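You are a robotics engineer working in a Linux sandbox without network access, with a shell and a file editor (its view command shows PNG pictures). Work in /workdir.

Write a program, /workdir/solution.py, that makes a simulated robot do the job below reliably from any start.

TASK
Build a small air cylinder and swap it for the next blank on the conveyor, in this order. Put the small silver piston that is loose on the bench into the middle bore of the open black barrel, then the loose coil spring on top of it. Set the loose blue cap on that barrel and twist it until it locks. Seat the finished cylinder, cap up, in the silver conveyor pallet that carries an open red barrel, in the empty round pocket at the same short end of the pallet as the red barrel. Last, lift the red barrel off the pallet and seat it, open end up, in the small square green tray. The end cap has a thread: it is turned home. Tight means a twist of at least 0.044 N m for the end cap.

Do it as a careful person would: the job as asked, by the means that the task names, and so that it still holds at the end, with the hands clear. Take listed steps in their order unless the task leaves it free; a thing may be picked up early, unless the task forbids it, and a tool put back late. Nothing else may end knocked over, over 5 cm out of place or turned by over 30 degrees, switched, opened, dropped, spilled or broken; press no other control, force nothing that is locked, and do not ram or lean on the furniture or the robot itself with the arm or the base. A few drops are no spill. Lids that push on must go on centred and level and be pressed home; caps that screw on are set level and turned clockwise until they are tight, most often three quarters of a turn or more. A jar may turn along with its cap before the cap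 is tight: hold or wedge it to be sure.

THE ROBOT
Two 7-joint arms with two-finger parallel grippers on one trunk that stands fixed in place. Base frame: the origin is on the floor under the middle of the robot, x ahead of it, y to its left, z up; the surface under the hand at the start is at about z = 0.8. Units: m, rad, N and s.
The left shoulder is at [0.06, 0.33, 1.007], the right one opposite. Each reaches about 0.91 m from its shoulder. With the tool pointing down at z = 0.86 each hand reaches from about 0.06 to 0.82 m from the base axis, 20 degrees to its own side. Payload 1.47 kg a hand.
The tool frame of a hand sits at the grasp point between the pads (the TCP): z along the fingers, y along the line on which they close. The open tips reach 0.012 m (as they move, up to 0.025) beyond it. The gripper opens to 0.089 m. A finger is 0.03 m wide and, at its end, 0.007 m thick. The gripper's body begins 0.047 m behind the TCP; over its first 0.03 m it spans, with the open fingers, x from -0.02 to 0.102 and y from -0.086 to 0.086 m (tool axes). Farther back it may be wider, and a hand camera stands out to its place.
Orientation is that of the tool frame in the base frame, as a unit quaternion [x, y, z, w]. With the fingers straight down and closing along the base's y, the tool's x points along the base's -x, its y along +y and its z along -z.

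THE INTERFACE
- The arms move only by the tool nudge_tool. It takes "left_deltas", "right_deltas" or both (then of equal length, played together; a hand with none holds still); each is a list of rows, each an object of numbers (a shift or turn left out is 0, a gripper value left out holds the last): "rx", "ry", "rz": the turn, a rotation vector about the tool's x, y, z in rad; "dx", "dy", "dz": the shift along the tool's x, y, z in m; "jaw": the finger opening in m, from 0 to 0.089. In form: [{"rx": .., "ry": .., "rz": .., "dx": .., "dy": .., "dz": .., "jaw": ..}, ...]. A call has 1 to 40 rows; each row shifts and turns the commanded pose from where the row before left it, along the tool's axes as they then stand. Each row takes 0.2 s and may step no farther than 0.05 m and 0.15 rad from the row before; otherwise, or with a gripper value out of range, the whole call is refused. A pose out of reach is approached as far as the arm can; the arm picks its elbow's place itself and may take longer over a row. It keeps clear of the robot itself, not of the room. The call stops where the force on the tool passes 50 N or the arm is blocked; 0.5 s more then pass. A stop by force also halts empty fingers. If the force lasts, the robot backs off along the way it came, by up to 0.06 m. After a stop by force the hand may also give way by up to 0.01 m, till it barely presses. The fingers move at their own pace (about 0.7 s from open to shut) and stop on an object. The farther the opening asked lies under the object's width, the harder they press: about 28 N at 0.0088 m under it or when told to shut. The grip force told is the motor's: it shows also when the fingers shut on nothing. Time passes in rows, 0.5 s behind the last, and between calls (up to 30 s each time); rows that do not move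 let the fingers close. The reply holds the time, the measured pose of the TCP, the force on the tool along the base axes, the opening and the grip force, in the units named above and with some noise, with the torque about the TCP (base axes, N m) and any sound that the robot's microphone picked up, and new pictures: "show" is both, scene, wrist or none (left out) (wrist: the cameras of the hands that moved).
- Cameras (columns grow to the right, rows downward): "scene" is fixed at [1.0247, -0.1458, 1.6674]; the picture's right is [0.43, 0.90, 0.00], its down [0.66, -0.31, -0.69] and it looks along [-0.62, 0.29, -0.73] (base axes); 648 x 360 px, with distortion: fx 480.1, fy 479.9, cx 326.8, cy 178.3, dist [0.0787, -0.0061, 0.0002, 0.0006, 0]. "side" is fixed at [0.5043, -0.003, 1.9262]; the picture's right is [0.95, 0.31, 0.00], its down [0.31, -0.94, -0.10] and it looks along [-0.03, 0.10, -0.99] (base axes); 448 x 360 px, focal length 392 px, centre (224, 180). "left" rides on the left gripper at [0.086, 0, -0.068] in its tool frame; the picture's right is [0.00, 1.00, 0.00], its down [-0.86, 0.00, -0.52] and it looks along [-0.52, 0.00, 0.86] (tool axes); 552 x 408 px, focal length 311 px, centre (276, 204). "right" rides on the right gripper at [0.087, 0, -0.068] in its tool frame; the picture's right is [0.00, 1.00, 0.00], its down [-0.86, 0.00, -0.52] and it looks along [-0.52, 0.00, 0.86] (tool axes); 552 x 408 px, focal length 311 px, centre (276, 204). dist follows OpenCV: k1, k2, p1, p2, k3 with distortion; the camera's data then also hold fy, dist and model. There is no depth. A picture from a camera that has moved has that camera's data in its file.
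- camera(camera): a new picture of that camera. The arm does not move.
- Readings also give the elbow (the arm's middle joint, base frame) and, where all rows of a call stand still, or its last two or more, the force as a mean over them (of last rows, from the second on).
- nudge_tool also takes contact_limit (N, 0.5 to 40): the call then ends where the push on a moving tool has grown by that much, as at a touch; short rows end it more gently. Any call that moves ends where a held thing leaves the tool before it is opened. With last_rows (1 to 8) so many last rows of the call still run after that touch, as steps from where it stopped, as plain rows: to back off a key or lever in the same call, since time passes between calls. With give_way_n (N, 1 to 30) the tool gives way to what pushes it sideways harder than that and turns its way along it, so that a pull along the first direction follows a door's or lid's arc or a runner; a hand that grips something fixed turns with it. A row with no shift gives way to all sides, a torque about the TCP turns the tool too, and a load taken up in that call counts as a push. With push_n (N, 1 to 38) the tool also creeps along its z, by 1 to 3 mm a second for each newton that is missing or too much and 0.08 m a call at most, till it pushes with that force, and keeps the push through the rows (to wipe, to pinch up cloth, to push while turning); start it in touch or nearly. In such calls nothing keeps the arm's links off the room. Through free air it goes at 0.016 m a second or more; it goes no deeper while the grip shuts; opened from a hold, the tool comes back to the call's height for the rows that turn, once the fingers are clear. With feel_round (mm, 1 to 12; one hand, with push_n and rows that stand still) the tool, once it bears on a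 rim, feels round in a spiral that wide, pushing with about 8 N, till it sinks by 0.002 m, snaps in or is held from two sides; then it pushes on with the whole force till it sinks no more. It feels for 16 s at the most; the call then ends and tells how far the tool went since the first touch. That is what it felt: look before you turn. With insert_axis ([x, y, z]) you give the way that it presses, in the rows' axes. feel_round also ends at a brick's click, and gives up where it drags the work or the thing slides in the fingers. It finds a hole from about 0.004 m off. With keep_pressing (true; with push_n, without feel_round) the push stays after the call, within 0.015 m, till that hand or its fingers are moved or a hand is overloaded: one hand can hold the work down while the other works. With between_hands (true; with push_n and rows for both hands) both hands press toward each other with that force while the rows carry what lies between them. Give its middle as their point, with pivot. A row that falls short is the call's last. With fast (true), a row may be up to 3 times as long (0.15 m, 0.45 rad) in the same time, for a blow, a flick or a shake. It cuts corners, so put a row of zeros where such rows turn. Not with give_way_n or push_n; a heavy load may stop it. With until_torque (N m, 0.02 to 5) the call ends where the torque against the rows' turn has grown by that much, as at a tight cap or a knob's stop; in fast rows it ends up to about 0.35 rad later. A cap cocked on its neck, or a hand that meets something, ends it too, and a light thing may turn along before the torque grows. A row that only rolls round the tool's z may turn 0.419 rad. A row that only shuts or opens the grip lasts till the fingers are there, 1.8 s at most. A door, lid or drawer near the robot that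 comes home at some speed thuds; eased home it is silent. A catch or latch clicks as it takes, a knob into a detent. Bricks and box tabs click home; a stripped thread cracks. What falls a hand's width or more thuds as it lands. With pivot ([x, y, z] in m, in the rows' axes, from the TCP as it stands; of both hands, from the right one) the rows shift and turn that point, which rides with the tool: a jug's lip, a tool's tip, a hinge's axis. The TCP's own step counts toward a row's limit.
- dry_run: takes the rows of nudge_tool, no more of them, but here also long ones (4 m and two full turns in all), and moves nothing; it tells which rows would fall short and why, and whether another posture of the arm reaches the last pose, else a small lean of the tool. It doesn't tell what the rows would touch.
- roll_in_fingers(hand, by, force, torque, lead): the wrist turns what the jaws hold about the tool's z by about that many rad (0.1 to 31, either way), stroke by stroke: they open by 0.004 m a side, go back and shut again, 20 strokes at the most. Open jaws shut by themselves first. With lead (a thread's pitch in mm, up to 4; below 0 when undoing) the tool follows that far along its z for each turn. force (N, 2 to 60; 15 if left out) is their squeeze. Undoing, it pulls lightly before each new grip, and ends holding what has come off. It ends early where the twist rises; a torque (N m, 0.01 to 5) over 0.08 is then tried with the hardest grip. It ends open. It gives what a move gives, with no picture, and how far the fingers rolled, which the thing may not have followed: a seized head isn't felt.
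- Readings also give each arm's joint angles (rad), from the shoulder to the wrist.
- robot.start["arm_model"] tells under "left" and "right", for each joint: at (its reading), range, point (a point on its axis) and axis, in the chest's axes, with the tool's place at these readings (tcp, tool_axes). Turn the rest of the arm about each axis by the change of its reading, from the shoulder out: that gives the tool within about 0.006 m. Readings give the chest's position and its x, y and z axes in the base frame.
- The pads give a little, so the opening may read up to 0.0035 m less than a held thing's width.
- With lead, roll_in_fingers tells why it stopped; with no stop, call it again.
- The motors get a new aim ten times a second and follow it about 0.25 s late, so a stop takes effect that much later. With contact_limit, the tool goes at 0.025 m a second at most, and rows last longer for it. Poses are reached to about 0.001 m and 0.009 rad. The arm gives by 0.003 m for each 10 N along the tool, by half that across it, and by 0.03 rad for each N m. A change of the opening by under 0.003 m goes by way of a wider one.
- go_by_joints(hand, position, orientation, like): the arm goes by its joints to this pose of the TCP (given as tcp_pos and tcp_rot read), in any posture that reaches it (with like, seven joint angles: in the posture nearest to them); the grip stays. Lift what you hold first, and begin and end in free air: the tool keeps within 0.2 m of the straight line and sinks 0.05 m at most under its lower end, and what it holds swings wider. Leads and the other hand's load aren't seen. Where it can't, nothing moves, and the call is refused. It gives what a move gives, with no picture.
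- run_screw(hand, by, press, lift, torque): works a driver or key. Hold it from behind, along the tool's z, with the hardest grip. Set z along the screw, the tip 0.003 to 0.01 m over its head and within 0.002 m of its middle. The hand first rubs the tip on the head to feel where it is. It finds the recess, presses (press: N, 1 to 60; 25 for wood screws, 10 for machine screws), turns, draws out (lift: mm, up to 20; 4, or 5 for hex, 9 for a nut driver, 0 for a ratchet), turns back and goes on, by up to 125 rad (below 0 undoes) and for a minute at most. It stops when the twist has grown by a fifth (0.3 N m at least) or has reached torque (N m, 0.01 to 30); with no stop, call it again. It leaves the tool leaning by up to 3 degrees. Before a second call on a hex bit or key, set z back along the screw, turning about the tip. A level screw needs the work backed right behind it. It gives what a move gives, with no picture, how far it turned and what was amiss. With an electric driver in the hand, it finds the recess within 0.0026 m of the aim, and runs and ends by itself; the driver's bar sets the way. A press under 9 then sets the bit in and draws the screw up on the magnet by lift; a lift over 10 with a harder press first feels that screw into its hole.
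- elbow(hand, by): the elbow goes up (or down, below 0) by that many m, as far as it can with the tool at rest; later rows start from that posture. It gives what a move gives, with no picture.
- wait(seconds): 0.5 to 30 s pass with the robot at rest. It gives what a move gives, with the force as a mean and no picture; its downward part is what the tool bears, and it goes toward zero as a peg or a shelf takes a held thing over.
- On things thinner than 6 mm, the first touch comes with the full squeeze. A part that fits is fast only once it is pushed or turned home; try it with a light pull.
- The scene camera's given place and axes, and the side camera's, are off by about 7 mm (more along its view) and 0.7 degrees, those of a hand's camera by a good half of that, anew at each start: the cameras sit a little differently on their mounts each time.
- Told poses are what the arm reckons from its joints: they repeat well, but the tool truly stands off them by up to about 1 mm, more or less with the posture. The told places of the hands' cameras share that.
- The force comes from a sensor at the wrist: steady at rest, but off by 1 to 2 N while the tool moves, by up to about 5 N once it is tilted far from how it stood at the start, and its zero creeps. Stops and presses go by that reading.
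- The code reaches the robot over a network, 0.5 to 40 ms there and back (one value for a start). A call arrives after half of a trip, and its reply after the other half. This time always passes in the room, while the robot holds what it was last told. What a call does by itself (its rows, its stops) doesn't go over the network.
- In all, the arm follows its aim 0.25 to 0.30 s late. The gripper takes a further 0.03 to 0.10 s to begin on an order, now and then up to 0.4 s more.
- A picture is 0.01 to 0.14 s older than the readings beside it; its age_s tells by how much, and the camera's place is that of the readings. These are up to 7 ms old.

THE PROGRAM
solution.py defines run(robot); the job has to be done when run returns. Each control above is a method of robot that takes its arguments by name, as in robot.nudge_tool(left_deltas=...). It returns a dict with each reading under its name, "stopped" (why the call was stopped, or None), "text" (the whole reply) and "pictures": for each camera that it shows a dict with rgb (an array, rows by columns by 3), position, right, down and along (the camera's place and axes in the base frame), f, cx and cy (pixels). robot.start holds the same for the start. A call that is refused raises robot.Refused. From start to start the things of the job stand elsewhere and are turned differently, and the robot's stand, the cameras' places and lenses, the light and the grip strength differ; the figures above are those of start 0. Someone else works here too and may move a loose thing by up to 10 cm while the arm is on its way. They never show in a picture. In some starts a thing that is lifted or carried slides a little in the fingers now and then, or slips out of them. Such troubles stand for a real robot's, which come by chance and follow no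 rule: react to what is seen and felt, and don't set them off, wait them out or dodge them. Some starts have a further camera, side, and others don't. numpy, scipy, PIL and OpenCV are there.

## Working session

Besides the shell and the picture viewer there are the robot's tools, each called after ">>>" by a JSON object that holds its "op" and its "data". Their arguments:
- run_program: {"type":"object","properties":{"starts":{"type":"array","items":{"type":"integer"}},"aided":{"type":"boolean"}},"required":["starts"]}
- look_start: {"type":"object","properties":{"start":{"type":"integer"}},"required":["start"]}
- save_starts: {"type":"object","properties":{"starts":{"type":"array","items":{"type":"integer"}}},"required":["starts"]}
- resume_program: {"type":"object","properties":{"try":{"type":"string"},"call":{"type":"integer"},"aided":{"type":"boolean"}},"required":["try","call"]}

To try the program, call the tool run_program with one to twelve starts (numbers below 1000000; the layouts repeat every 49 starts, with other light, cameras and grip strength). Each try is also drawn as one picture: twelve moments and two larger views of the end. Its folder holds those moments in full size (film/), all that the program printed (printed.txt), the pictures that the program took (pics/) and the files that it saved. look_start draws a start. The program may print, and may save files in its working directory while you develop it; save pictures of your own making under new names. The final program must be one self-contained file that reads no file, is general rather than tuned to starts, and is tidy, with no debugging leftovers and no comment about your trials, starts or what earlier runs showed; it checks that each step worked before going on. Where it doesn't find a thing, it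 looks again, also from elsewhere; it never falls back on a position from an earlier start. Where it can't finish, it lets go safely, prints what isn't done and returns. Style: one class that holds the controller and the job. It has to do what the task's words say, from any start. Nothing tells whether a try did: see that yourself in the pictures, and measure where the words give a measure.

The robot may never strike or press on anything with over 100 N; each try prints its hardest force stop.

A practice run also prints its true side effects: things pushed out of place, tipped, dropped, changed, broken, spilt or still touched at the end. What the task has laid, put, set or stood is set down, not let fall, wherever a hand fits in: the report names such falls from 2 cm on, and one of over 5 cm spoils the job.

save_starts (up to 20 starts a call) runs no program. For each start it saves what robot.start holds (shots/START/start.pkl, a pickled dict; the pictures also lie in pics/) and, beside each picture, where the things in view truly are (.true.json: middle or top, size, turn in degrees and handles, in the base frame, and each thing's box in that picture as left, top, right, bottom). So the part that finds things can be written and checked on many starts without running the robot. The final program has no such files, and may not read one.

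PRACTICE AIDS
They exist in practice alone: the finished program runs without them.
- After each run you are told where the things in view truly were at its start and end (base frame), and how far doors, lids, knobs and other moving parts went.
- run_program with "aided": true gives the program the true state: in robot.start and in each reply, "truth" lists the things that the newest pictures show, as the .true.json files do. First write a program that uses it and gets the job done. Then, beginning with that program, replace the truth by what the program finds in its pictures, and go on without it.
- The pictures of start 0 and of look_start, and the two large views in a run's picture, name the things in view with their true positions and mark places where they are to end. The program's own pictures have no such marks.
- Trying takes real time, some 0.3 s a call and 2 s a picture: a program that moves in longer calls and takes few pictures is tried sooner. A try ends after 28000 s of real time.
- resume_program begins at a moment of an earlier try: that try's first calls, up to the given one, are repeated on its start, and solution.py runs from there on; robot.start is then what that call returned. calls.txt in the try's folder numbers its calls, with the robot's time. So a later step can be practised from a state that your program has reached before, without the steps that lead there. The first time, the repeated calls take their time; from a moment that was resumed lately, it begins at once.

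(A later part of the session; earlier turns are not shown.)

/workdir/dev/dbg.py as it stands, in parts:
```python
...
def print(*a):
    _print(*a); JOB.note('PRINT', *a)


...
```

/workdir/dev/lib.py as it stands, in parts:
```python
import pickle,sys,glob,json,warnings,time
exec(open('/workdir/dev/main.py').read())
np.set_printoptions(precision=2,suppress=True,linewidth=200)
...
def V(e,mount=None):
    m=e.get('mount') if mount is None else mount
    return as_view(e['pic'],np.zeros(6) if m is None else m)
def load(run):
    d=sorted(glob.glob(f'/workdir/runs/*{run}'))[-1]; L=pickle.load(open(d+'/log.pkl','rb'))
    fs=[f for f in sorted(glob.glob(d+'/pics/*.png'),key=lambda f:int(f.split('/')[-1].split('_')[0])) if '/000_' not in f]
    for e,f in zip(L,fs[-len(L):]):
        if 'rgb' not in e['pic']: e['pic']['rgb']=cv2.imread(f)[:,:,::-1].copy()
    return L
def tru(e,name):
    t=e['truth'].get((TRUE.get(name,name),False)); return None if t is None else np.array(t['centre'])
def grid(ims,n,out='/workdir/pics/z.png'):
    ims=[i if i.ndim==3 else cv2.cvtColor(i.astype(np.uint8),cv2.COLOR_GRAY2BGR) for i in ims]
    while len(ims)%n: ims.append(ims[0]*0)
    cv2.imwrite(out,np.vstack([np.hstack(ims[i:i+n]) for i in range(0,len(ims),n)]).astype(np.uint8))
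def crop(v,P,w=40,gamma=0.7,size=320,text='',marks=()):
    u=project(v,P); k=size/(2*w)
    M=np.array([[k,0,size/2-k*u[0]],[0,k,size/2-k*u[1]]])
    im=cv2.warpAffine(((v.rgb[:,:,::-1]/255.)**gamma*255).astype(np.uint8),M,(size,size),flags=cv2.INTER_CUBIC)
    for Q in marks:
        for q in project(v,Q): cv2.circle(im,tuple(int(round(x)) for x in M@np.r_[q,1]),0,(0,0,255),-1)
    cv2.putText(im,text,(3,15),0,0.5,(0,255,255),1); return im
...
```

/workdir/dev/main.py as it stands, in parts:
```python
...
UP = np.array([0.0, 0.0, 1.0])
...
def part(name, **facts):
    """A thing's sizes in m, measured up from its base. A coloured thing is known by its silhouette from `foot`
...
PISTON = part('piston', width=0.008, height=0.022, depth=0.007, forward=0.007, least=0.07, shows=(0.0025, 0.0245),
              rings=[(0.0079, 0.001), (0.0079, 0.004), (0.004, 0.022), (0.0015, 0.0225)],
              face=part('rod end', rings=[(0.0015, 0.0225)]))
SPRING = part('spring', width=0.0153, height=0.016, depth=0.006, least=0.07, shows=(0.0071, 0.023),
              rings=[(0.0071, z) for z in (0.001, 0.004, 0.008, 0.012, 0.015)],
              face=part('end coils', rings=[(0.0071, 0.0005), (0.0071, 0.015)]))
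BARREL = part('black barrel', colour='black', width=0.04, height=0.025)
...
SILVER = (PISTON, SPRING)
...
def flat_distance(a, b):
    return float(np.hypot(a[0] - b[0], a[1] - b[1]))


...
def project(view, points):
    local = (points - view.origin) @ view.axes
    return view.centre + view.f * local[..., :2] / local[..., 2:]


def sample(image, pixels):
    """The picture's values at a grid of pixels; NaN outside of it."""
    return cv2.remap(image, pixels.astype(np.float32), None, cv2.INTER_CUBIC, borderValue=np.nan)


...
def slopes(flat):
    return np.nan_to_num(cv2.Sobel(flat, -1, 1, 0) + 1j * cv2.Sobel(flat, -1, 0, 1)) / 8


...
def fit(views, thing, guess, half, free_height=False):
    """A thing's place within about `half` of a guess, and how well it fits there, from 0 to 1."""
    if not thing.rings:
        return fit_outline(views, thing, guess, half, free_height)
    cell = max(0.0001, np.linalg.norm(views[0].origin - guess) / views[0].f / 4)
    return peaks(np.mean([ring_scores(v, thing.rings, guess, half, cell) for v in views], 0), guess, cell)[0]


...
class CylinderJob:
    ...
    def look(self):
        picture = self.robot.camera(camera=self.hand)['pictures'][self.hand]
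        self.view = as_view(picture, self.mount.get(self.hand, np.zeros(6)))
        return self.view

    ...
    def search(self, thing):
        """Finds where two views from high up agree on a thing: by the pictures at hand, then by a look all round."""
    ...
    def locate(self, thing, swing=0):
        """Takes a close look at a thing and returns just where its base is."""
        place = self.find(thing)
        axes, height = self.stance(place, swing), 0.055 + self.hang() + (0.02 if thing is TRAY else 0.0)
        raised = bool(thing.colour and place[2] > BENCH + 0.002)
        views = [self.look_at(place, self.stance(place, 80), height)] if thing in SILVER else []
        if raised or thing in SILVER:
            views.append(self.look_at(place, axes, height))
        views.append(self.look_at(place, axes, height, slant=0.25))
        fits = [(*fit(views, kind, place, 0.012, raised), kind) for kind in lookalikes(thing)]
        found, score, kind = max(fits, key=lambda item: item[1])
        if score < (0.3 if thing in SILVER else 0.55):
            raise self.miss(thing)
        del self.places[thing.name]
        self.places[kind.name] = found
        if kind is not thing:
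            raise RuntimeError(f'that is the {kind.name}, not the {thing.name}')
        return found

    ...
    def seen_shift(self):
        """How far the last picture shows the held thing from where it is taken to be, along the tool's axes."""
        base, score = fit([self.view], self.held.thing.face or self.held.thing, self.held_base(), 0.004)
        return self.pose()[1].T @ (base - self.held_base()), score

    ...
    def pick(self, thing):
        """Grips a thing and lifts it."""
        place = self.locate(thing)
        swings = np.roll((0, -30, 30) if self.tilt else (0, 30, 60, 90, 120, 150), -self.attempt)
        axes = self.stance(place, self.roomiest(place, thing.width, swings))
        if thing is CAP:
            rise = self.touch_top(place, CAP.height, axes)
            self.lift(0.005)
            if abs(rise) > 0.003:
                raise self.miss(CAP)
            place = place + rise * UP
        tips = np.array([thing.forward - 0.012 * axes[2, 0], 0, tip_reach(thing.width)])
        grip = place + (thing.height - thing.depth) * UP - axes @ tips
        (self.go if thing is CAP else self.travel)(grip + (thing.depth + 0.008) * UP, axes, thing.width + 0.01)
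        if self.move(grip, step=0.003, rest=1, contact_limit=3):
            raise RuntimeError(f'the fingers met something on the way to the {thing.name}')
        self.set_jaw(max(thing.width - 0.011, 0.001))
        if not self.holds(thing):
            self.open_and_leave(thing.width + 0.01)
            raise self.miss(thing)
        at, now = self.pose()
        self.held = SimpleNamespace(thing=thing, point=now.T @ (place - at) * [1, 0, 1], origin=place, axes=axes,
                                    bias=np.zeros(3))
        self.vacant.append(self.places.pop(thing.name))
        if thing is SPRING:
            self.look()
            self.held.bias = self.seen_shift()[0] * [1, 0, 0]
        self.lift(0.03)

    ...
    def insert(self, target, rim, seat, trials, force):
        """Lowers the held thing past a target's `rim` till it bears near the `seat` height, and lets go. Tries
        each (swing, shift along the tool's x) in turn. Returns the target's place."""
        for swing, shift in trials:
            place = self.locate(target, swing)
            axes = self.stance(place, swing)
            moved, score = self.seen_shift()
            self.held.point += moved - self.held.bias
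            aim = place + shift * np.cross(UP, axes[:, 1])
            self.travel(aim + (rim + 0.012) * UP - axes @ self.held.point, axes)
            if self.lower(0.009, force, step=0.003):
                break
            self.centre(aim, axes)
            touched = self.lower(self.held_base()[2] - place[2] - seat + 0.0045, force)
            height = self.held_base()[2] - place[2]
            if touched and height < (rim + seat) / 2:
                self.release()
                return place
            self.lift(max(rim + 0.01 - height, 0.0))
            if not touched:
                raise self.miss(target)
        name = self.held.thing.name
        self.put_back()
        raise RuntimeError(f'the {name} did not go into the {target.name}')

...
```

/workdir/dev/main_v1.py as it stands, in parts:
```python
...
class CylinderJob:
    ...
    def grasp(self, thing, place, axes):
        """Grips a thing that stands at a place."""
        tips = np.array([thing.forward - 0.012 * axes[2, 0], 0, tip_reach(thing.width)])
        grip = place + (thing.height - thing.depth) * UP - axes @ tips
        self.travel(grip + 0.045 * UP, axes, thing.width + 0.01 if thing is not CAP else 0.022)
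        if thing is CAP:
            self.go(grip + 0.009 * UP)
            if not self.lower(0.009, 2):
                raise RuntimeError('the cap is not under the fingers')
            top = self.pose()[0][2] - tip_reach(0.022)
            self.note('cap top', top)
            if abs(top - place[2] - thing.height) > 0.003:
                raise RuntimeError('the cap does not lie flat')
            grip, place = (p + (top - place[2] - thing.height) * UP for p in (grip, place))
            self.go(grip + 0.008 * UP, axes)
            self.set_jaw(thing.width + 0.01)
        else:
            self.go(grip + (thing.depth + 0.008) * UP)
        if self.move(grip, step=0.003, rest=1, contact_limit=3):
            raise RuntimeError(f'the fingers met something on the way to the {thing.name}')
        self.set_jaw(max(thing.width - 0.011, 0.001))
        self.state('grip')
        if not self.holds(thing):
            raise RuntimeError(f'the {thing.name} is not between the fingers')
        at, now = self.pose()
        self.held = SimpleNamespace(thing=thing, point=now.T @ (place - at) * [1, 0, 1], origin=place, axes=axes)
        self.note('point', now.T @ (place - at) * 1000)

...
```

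View /workdir/pics/z.png

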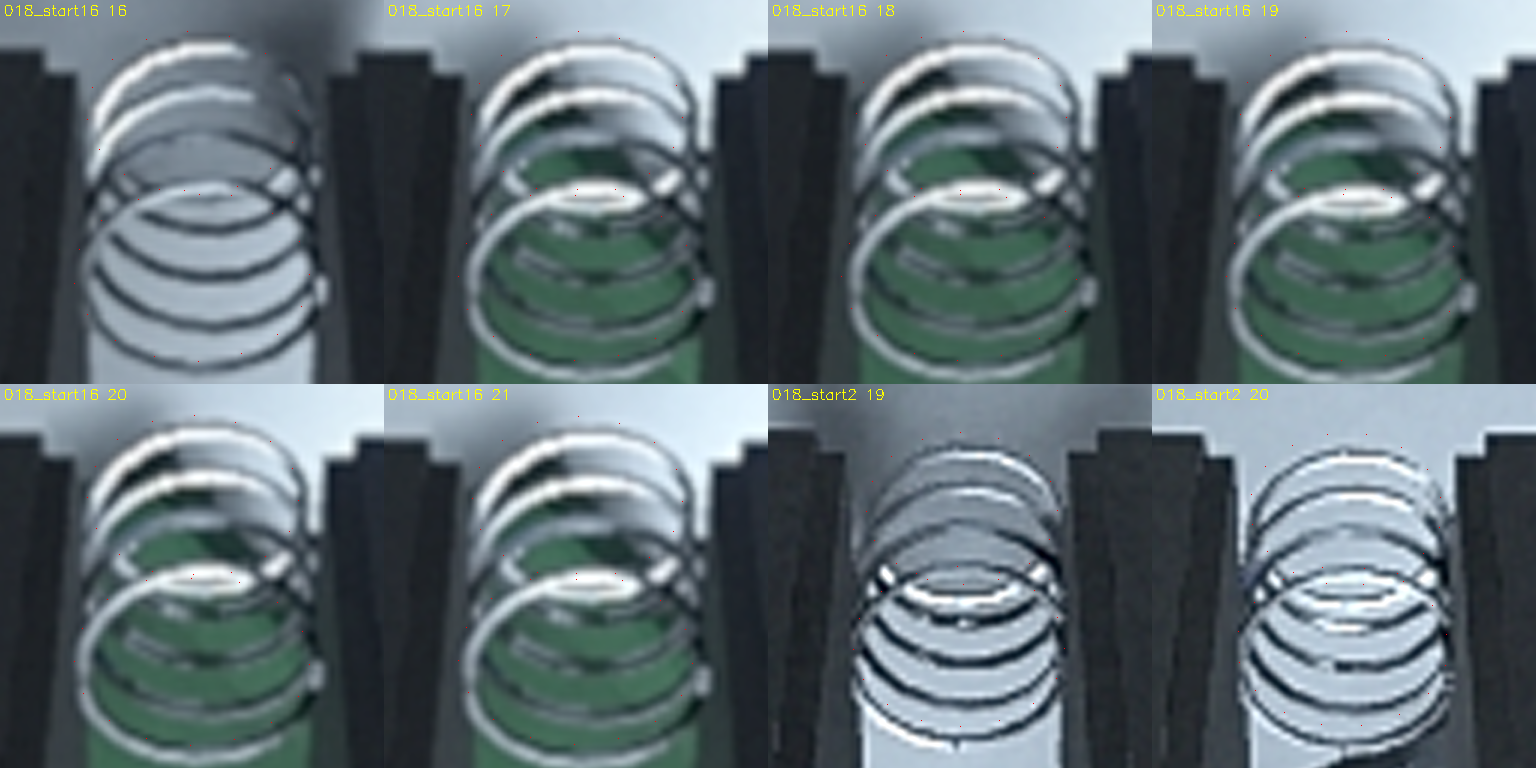

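```bash
cd /workdir; cat > dev/t.py <<'EOF'
exec(open('/workdir/dev/lib.py').read())
from scipy.optimize import minimize
def field(v,s=0.9):
    sl=slopes(v.shade); e=sl**2/(abs(sl)**2+0.03**2)
    return [cv2.GaussianBlur(x.astype(np.float32),(0,0),s) for x in (e.real,e.imag)]
def score(views,F,P,phase,turns,r=0.0071,z0=0.0005,z1=0.0155):
    a=np.linspace(0,1,160); ang=phase+a*turns*2*np.pi
    w=np.c_[r*np.cos(ang),r*np.sin(ang),z0+a*(z1-z0)]; tot=0
    for v,f in zip(views,F):
        t=np.gradient(project(v,P.reshape(-1,3)[len(P.reshape(-1,3))//2]+w),axis=0)@[1,1j]; n=-(t/abs(t))**2
        px=project(v,P.reshape(-1,1,3)+w)
        tot=tot+(sample(f[0],px)*n.real+sample(f[1],px)*n.imag).mean(1)
    return tot/len(views)
g=np.mgrid[-8:9,-8:9].reshape(2,-1).T*0.0003; g=np.c_[g,0*g[:,0]]
for r,idx in(('018_start16',(13,14,15)),('018_start2',(16,17,18)),('018_start2',(20,)),('018_start16',(18,))):
    L=load(r); vs=[V(L[i]) for i in idx]; F=[field(v) for v in vs]; e=L[idx[0]]
    P=np.r_[tru(e,'spring')[:2],0.8] if len(idx)>1 else tru(e,'spring')-0.008*UP
    res=[]
    for turns in (-4.5,-4,-3.5,3.5,4,4.25,4.5,5):
        b=max(((sc.max(),ph,g[sc.argmax()]) for ph in np.linspace(0,2*np.pi,16,endpoint=False) for sc in [score(vs,F,P+g,ph,turns)]),key=lambda x:x[0]); res.append((b[0],turns,b[1],b[2]))
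    print(r,idx,[(t,round(s,2)) for s,t,_,_ in res])
    s,t,ph,d=max(res,key=lambda x:x[0])
    o=minimize(lambda x:-score(vs,F,P+np.r_[x[:2],0]/1000,x[2],x[3],*x[4:]/1000)[0],[*d[:2]*1000,ph,t,7.1,0.5,15.5],method='Powell'); print(o.x,o.fun,e['truth'][('coil spring',False)]['yaw'],np.degrees(o.x[2]))
EOF
python dev/t.py
```

```text
018_start16 (13, 14, 15) [(-4.5, np.float64(0.45)), (-4, np.float64(0.45)), (-3.5, np.float64(0.45)), (3.5, np.float64(0.45)), (4, np.float64(0.45)), (4.25, np.float64(0.45)), (4.5, np.float64(0.44)), (5, np.float64(0.45))]
[-0.34  0.26  3.93  2.06  7.23  0.78 14.87] -0.5004804984682586 5.0 225.00560345153926
018_start2 (16, 17, 18) [(-4.5, np.float64(0.39)), (-4, np.float64(0.39)), (-3.5, np.float64(0.4)), (3.5, np.float64(0.39)), (4, np.float64(0.4)), (4.25, np.float64(0.39)), (4.5, np.float64(0.39)), (5, np.float64(0.39))]
[-0.58  1.6   3.11 -3.57  6.83  0.6  15.67] -0.40873798481923074 -86.0 178.13620941473158
018_start2 (20,) [(-4.5, np.float64(0.48)), (-4, np.float64(0.5)), (-3.5, np.float64(0.53)), (3.5, np.float64(0.52)), (4, np.float64(0.5)), (4.25, np.float64(0.48)), (4.5, np.float64(0.48)), (5, np.float64(0.48))]
[-0.08  2.07  3.81 -3.5   7.1   0.45 15.77] -0.5354937985072246 -95.0 218.24978537506914
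018_start16 (18,) [(-4.5, np.float64(0.38)), (-4, np.float64(0.37)), (-3.5, np.float64(0.39)), (3.5, np.float64(0.41)), (4, np.float64(0.4)), (4.25, np.float64(0.39)), (4.5, np.float64(0.39)), (5, np.float64(0.37))]
[ 1.25  2.72  4.06  3.62  7.6   0.49 15.47] -0.4435485023771938 10.0 232.83719539676036
```

```bash
cd /workdir; cat > dev/t.py <<'EOF'
exec(open('/workdir/dev/lib.py').read())
for run in ('015_start1','015_start25','016_start1','016_start25','017_start2','017_start16','018_start2','018_start16'):
    L=load(run)
    for th in SILVER:
        if run<'018': E=[e for e in L if e['tag']==th.name][:3]; E=E[1:]+E[:1]
        else:
            E=[e for e in L if e['tag'].startswith('locate<pick<take') and tru(e,th.name) is not None and flat_distance(e['pose'][0],tru(e,th.name))<0.06]
            k=[i for i,e in enumerate(E) if flat_distance(e['pose'][0],tru(e,th.name))<0.01][-1]; E=E[k-1:k+2]
        g=np.r_[tru(E[0],th.name)[:2],0.8]; vs=[V(e) for e in E]; ax=E[2]['pose'][1]
        print(run,th.name,*[f"{(ax.T@(p-g))[:2]*1000} {s:.2f} |" for p,s in (fit(x,th,g,0.006) for x in (vs,vs[2:],vs[:1],vs[1:2]))])
EOF
python dev/t.py
```

```text
015_start1 piston [1.45 0.46] 0.41 | [1.5  0.43] 0.28 | [1.59 0.54] 0.45 | [1.21 0.37] 0.54 |
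015_start1 spring [0.98 0.42] 0.46 | [-0.09  1.26] 0.44 | [ 0.41 -0.56] 0.55 | [1.1 0.3] 0.49 |
015_start25 piston [-0.79  0.55] 0.46 | [-1.01  0.56] 0.49 | [-0.69  0.33] 0.48 | [-0.6   0.31] 0.45 |
015_start25 spring [-0.36  0.98] 0.51 | [-0.23  0.97] 0.53 | [-0.05  0.12] 0.47 | [-0.81  0.19] 0.55 |
016_start1 piston [1.2  0.41] 0.40 | [ 0.52 -2.21] 0.21 | [1.23 0.52] 0.49 | [1.17 0.24] 0.53 |
016_start1 spring [0.25 1.05] 0.45 | [-0.12  1.08] 0.46 | [ 1.07 -0.67] 0.52 | [1.03 0.41] 0.46 |
016_start25 piston [-0.69  0.33] 0.45 | [-1.08  0.38] 0.52 | [-0.58  0.38] 0.49 | [-0.3   0.01] 0.44 |
016_start25 spring [-1.28  0.02] 0.48 | [-1.1   0.59] 0.43 | [-2.01  0.25] 0.59 | [-0.41 -0.45] 0.49 |
017_start2 piston [0.2  0.38] 0.40 | [0.35 0.39] 0.42 | [0.2  0.38] 0.31 | [0.32 0.31] 0.48 |
017_start2 spring [-0.13  0.06] 0.42 | [1.14 1.04] 0.57 | [0. 0.] 0.36 | [1.56 0.41] 0.40 |
017_start16 piston [-0.83  1.11] 0.40 | [-1.09  1.11] 0.34 | [-0.67  1.33] 0.41 | [-0.61  0.95] 0.49 |
017_start16 spring [0.05 1.  ] 0.44 | [0.15 1.1 ] 0.56 | [ 0.18 -0.53] 0.42 | [-1.01  0.05] 0.47 |
018_start2 piston [0.44 0.25] 0.35 | [0.4  0.22] 0.32 | [0.51 0.37] 0.34 | [0.39 0.12] 0.38 |
018_start2 spring [1.34 0.98] 0.40 | [1.54 1.02] 0.54 | [-0.65 -0.81] 0.33 | [ 1.56 -0.35] 0.41 |
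018_start16 piston [-0.74  1.21] 0.44 | [-0.85  1.23] 0.36 | [-0.63  1.13] 0.46 | [-0.74  1.22] 0.49 |
018_start16 spring [-0.18  0.23] 0.46 | [0.4  1.37] 0.55 | [-0.3   0.59] 0.41 | [-1.3   0.34] 0.49 |
```

```bash
cd /workdir; cat > dev/t.py <<'EOF'
exec(open('/workdir/dev/lib.py').read())
ims=[]
for r,idx in(('018_start16',(13,14,15,16)),('018_start2',(16,17,18,19))):
    L=load(r)
    for i in idx:
        v=V(L[i]); P=np.r_[tru(L[i],'spring')[:2],0.808]
        ims.append(crop(v,P,28,0.9,392,f"{i} yaw {L[i]['truth'][('coil spring',False)]['yaw']}"))
grid(ims,4)
EOF
python dev/t.py
```

```text
(no output)
```

View /workdir/pics/z.png

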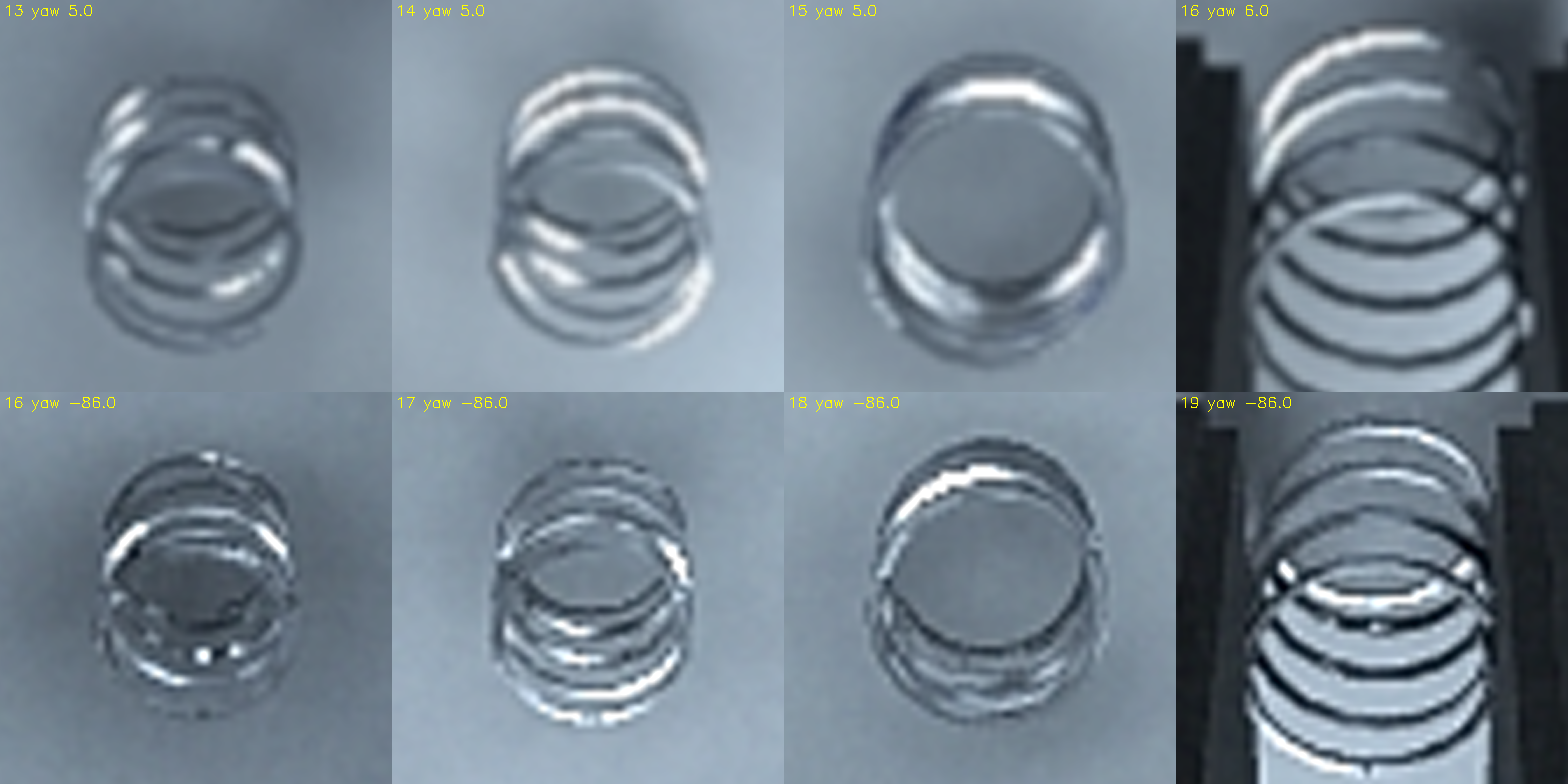

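```bash
cd /workdir; cat > dev/t.py <<'EOF'
exec(open('/workdir/dev/lib.py').read())
A=part('a',rings=[(r,z) for r in (0.0064,0.0078) for z in (0.002,0.008,0.014)])
B=part('a',rings=[(0.0078,z) for z in (0.002,0.014)])
for run in ('015_start1','015_start25','016_start1','016_start25','017_start2','017_start16','018_start2','018_start16'):
    L=load(run)
    for th in SILVER:
        if run<'018': E=[e for e in L if e['tag']==th.name][:3]; E=E[1:]+E[:1]
        else:
            E=[e for e in L if e['tag'].startswith('locate<pick<take') and tru(e,th.name) is not None and flat_distance(e['pose'][0],tru(e,th.name))<0.06]
            k=[i for i,e in enumerate(E) if flat_distance(e['pose'][0],tru(e,th.name))<0.01][-1]; E=E[k-1:k+2]
        g=np.r_[tru(E[0],th.name)[:2],0.8]; vs=[V(e) for e in E]; ax=E[2]['pose'][1]
        if th is PISTON: print(run,'piston',(ax.T@(fit(vs,th,g,0.006)[0]-g))[:2]*1000,'as spring',[round(float(fit(vs,k,g,0.006)[1]),2) for k in (A,B)]); continue
        for k in (A,B): print('      ',*[f"{(ax.T@(p-g))[:2]*1000} {s:.2f} |" for p,s in (fit(x,k,g,0.006) for x in (vs,vs[2:],vs[:1],vs[1:2]))])
EOF
python dev/t.py
```

```text
015_start1 piston [1.45 0.46] as spring [0.25, 0.25]
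       [1.03 0.17] 0.44 | [0.55 1.06] 0.40 | [ 0.91 -0.06] 0.53 | [0.88 0.15] 0.45 |
       [1.27 0.63] 0.50 | [0.52 0.88] 0.49 | [0.96 0.26] 0.57 | [1.43 0.54] 0.49 |
015_start25 piston [-0.79  0.55] as spring [0.27, 0.28]
       [-0.56  0.76] 0.51 | [-0.5  1. ] 0.52 | [-0.68  0.72] 0.47 | [-0.5   0.68] 0.53 |
       [-0.56  0.76] 0.54 | [-0.62  0.96] 0.58 | [-0.39  0.69] 0.57 | [-0.57 -0.46] 0.55 |
016_start1 piston [1.2  0.41] as spring [0.26, 0.26]
       [0.57 0.41] 0.44 | [0.49 0.69] 0.40 | [0.68 0.06] 0.50 | [1.22 1.05] 0.43 |
       [0.73 0.39] 0.47 | [0.2  0.64] 0.47 | [0.9  0.36] 0.53 | [1.1  0.31] 0.47 |
016_start25 piston [-0.69  0.33] as spring [0.29, 0.32]
       [-1.08  0.48] 0.47 | [-1.17  0.42] 0.43 | [-1.38  0.61] 0.57 | [-0.67  0.61] 0.47 |
       [-1.08  0.48] 0.50 | [-2.4   0.23] 0.50 | [-1.75 -0.42] 0.56 | [-0.78 -0.59] 0.54 |
017_start2 piston [0.2  0.38] as spring [0.25, 0.24]
       [0.35 0.47] 0.42 | [0.49 0.49] 0.56 | [ 0.17 -0.69] 0.33 | [0.43 0.28] 0.38 |
       [0.48 0.41] 0.48 | [0.6  0.44] 0.61 | [0.41 0.6 ] 0.39 | [0.56 0.22] 0.45 |
017_start16 piston [-0.83  1.11] as spring [0.23, 0.24]
       [0.23 0.47] 0.42 | [-0.16  0.47] 0.49 | [-0.12 -0.24] 0.38 | [-0.18  0.83] 0.43 |
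       [-0.12  0.65] 0.47 | [-0.    0.52] 0.54 | [-0.48  0.82] 0.48 | [-1.97  0.52] 0.48 |
018_start2 piston [0.44 0.25] as spring [0.24, 0.24]
       [0.99 0.51] 0.40 | [0.94 0.58] 0.52 | [-0.32 -0.02] 0.33 | [1.07 0.32] 0.41 |
       [0.93 0.38] 0.43 | [1.01 0.41] 0.56 | [0.29 1.42] 0.33 | [1.07 0.32] 0.49 |
018_start16 piston [-0.74  1.21] as spring [0.22, 0.23]
       [-0.25  1.  ] 0.46 | [0.04 0.89] 0.55 | [-0.61  1.18] 0.40 | [-0.37  1.35] 0.46 |
       [-0.31  0.88] 0.52 | [-0.12  0.84] 0.59 | [-0.37  0.77] 0.52 | [-2.08  0.86] 0.49 |
```

```bash
cd /workdir; cat > dev/t.py <<'EOF'
exec(open('/workdir/dev/lib.py').read())
A=part('a',rings=[(r,z) for r in (0.0064,0.0078) for z in (0.002,0.014)])
B=part('a',rings=[(0.0078,z) for z in (0.002,0.014)])
C=part('a',rings=[(0.0078,z) for z in (0.001,0.002,0.003,0.013,0.014,0.015)])
D=part('a',rings=[(0.0078,z) for z in np.linspace(0.001,0.015,8)])
for run in ('015_start1','015_start25','016_start1','016_start25','017_start2','017_start16','018_start2','018_start16'):
    L=load(run); p0=None; n=0
    for i,e in enumerate(L):
      if e['held'] and e['held'][0]=='spring' and n<3:
        n+=1
        v=V(e); at,ax=e['pose']; p0=e['held'][1] if p0 is None else p0; b=at+ax@p0
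        print(run,i,e['tag'][:8],*[f"{(ax.T@(p-b))[:2]*1000} {s:.2f} |" for p,s in (fit([v],k,b,0.006) for k in (A,B,C,D))])
EOF
python dev/t.py
```

```text
017_start2 20 black ba [ 0.25 -0.03] 0.50 | [-1.42  0.25] 0.54 | [-0.47  0.3 ] 0.52 | [-0.96  0.35] 0.56 |
017_start2 21 hover [0.49 0.35] 0.53 | [-1.14  0.47] 0.61 | [-0.35  0.49] 0.54 | [-0.8   0.39] 0.49 |
017_start2 22 hover [0.71 0.07] 0.52 | [-1.11  0.32] 0.62 | [-0.8   0.39] 0.54 | [-0.62  0.27] 0.50 |
017_start16 22 black ba [-1.08  1.45] 0.46 | [-1.95  1.24] 0.54 | [-1.55  1.41] 0.49 | [-1.55  1.41] 0.44 |
017_start16 23 hover [-0.32  0.58] 0.53 | [-2.72  0.44] 0.55 | [-1.82  0.18] 0.53 | [-1.56  1.08] 0.48 |
017_start16 24 hover [-2.45  0.55] 0.50 | [-2.65  0.63] 0.57 | [-2.22  0.57] 0.51 | [0.18 1.27] 0.47 |
018_start2 19 pick<tak [-2.35  0.5 ] 0.45 | [-2.35  0.5 ] 0.53 | [-1.8   0.64] 0.48 | [-1.89  0.43] 0.52 |
018_start2 20 locate<i [-1.2   0.63] 0.46 | [-1.57  0.87] 0.52 | [-1.79  0.75] 0.49 | [-2.35  0.7 ] 0.52 |
018_start16 16 pick<tak [-0.42  0.77] 0.49 | [-1.66  1.26] 0.58 | [-1.39  1.13] 0.53 | [-1.43  1.03] 0.52 |
018_start16 17 locate<i [-0.4   0.93] 0.43 | [-1.56  1.62] 0.49 | [-0.94  1.81] 0.44 | [-0.04  1.56] 0.39 |
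018_start16 18 locate<i [-0.48  0.74] 0.44 | [-1.34  1.64] 0.51 | [-0.98  1.72] 0.46 | [-1.36  1.32] 0.40 |
```

```bash
cd /workdir; python - <<'EOF'
s=open('dev/main.py').read()
s=s.replace("""              rings=[(0.0071, z) for z in (0.001, 0.004, 0.008, 0.012, 0.015)],
              face=part('end coils', rings=[(0.0071, 0.0005), (0.0071, 0.015)]))""","""              rings=[(0.0078, 0.002), (0.0078, 0.014)])""")
s=s.replace("""origin=place, axes=axes,
                                    bias=np.zeros(3))""","origin=place, axes=axes)")
s=s.replace("""        if thing is SPRING:
            self.look()
            self.held.bias = self.seen_shift()[0] * [1, 0, 0]
""","")
s=s.replace("""            self.held.point += moved - self.held.bias
""","""            if self.held.thing is not SPRING:
                self.held.point += moved
""")
s=s.replace("if score < (0.3 if thing in SILVER else 0.55):","if score < (0.28 if thing in SILVER else 0.55):")
open('dev/main.py','w').write(s)
EOF
cat > dev/brief.py <<'EOF'
"""one-paragraph digest of runs: python dev/brief.py 019"""
import sys,glob,re
for d in sorted(glob.glob(f'/workdir/runs/{sys.argv[1]}*'),key=lambda d:(d.split('/')[-1][:3],int(d.split('start')[-1]))):
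    T=open(d+'/say.txt').read().split('\n'); out=[]; pecks={}; low=[]
    for l in T:
        if 'PECK' in l: w=l.split('PECK ')[1].split(); pecks.setdefault(w[0],[]).append(re.search(r' z (\S+)',l).group(1))
        if 'PRINT' in l or 'STOP' in l or 'msg' in l or "['" in l or 'Error' in l: out.append(l.strip()[:230])
        if 'slid' in l and 'look' in l:
            v=[float(x) for x in re.search(r'slid \[(.*?)\] (\d+)',l).group(1).split()]; t=int(l.split()[-1])
            if abs(v[0])>3 or abs(v[1])>2 or abs(v[2]-(2.7 if 'seat' in l and v[2]>1.8 else 0))>1.6 or t>2: out.append(l.strip())
        if 'twist' in l: pecks.setdefault('twist',[]).append(l.split()[2][:4])
        if 'in bore' in l: pecks.setdefault('bore',[]).append(l.split()[-1][:4])
        if 'mount' in l: pecks.setdefault('mount',[]).append(l.split()[-1][:4])
        if 'located' in l and 'None' not in l.split('[(')[0]:
            n,s=max(re.findall(r"\('([a-z ]+)', ([\d.-]+)\)",l),key=lambda x:float(x[1]))
            if float(s)<(0.36 if n in('piston','spring') else 0.72): low.append(f'{n} {s}')
    print(d.split('/')[-1],sum(' look ' in l for l in T),'pics',' '.join(f"{k}:{','.join(v)}" for k,v in pecks.items()),'LOW',low)
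    for l in out[:int(sys.argv[2]) if len(sys.argv)>2 else 8]:
        if 'job is done' not in l: print('     ',l)
    if 'job is done' not in ''.join(T): print('      ***** FAILED')
EOF
cat dev/main.py dev/dbg.py > solution.py; python -c "import solution"
```

```text
(no output)
```

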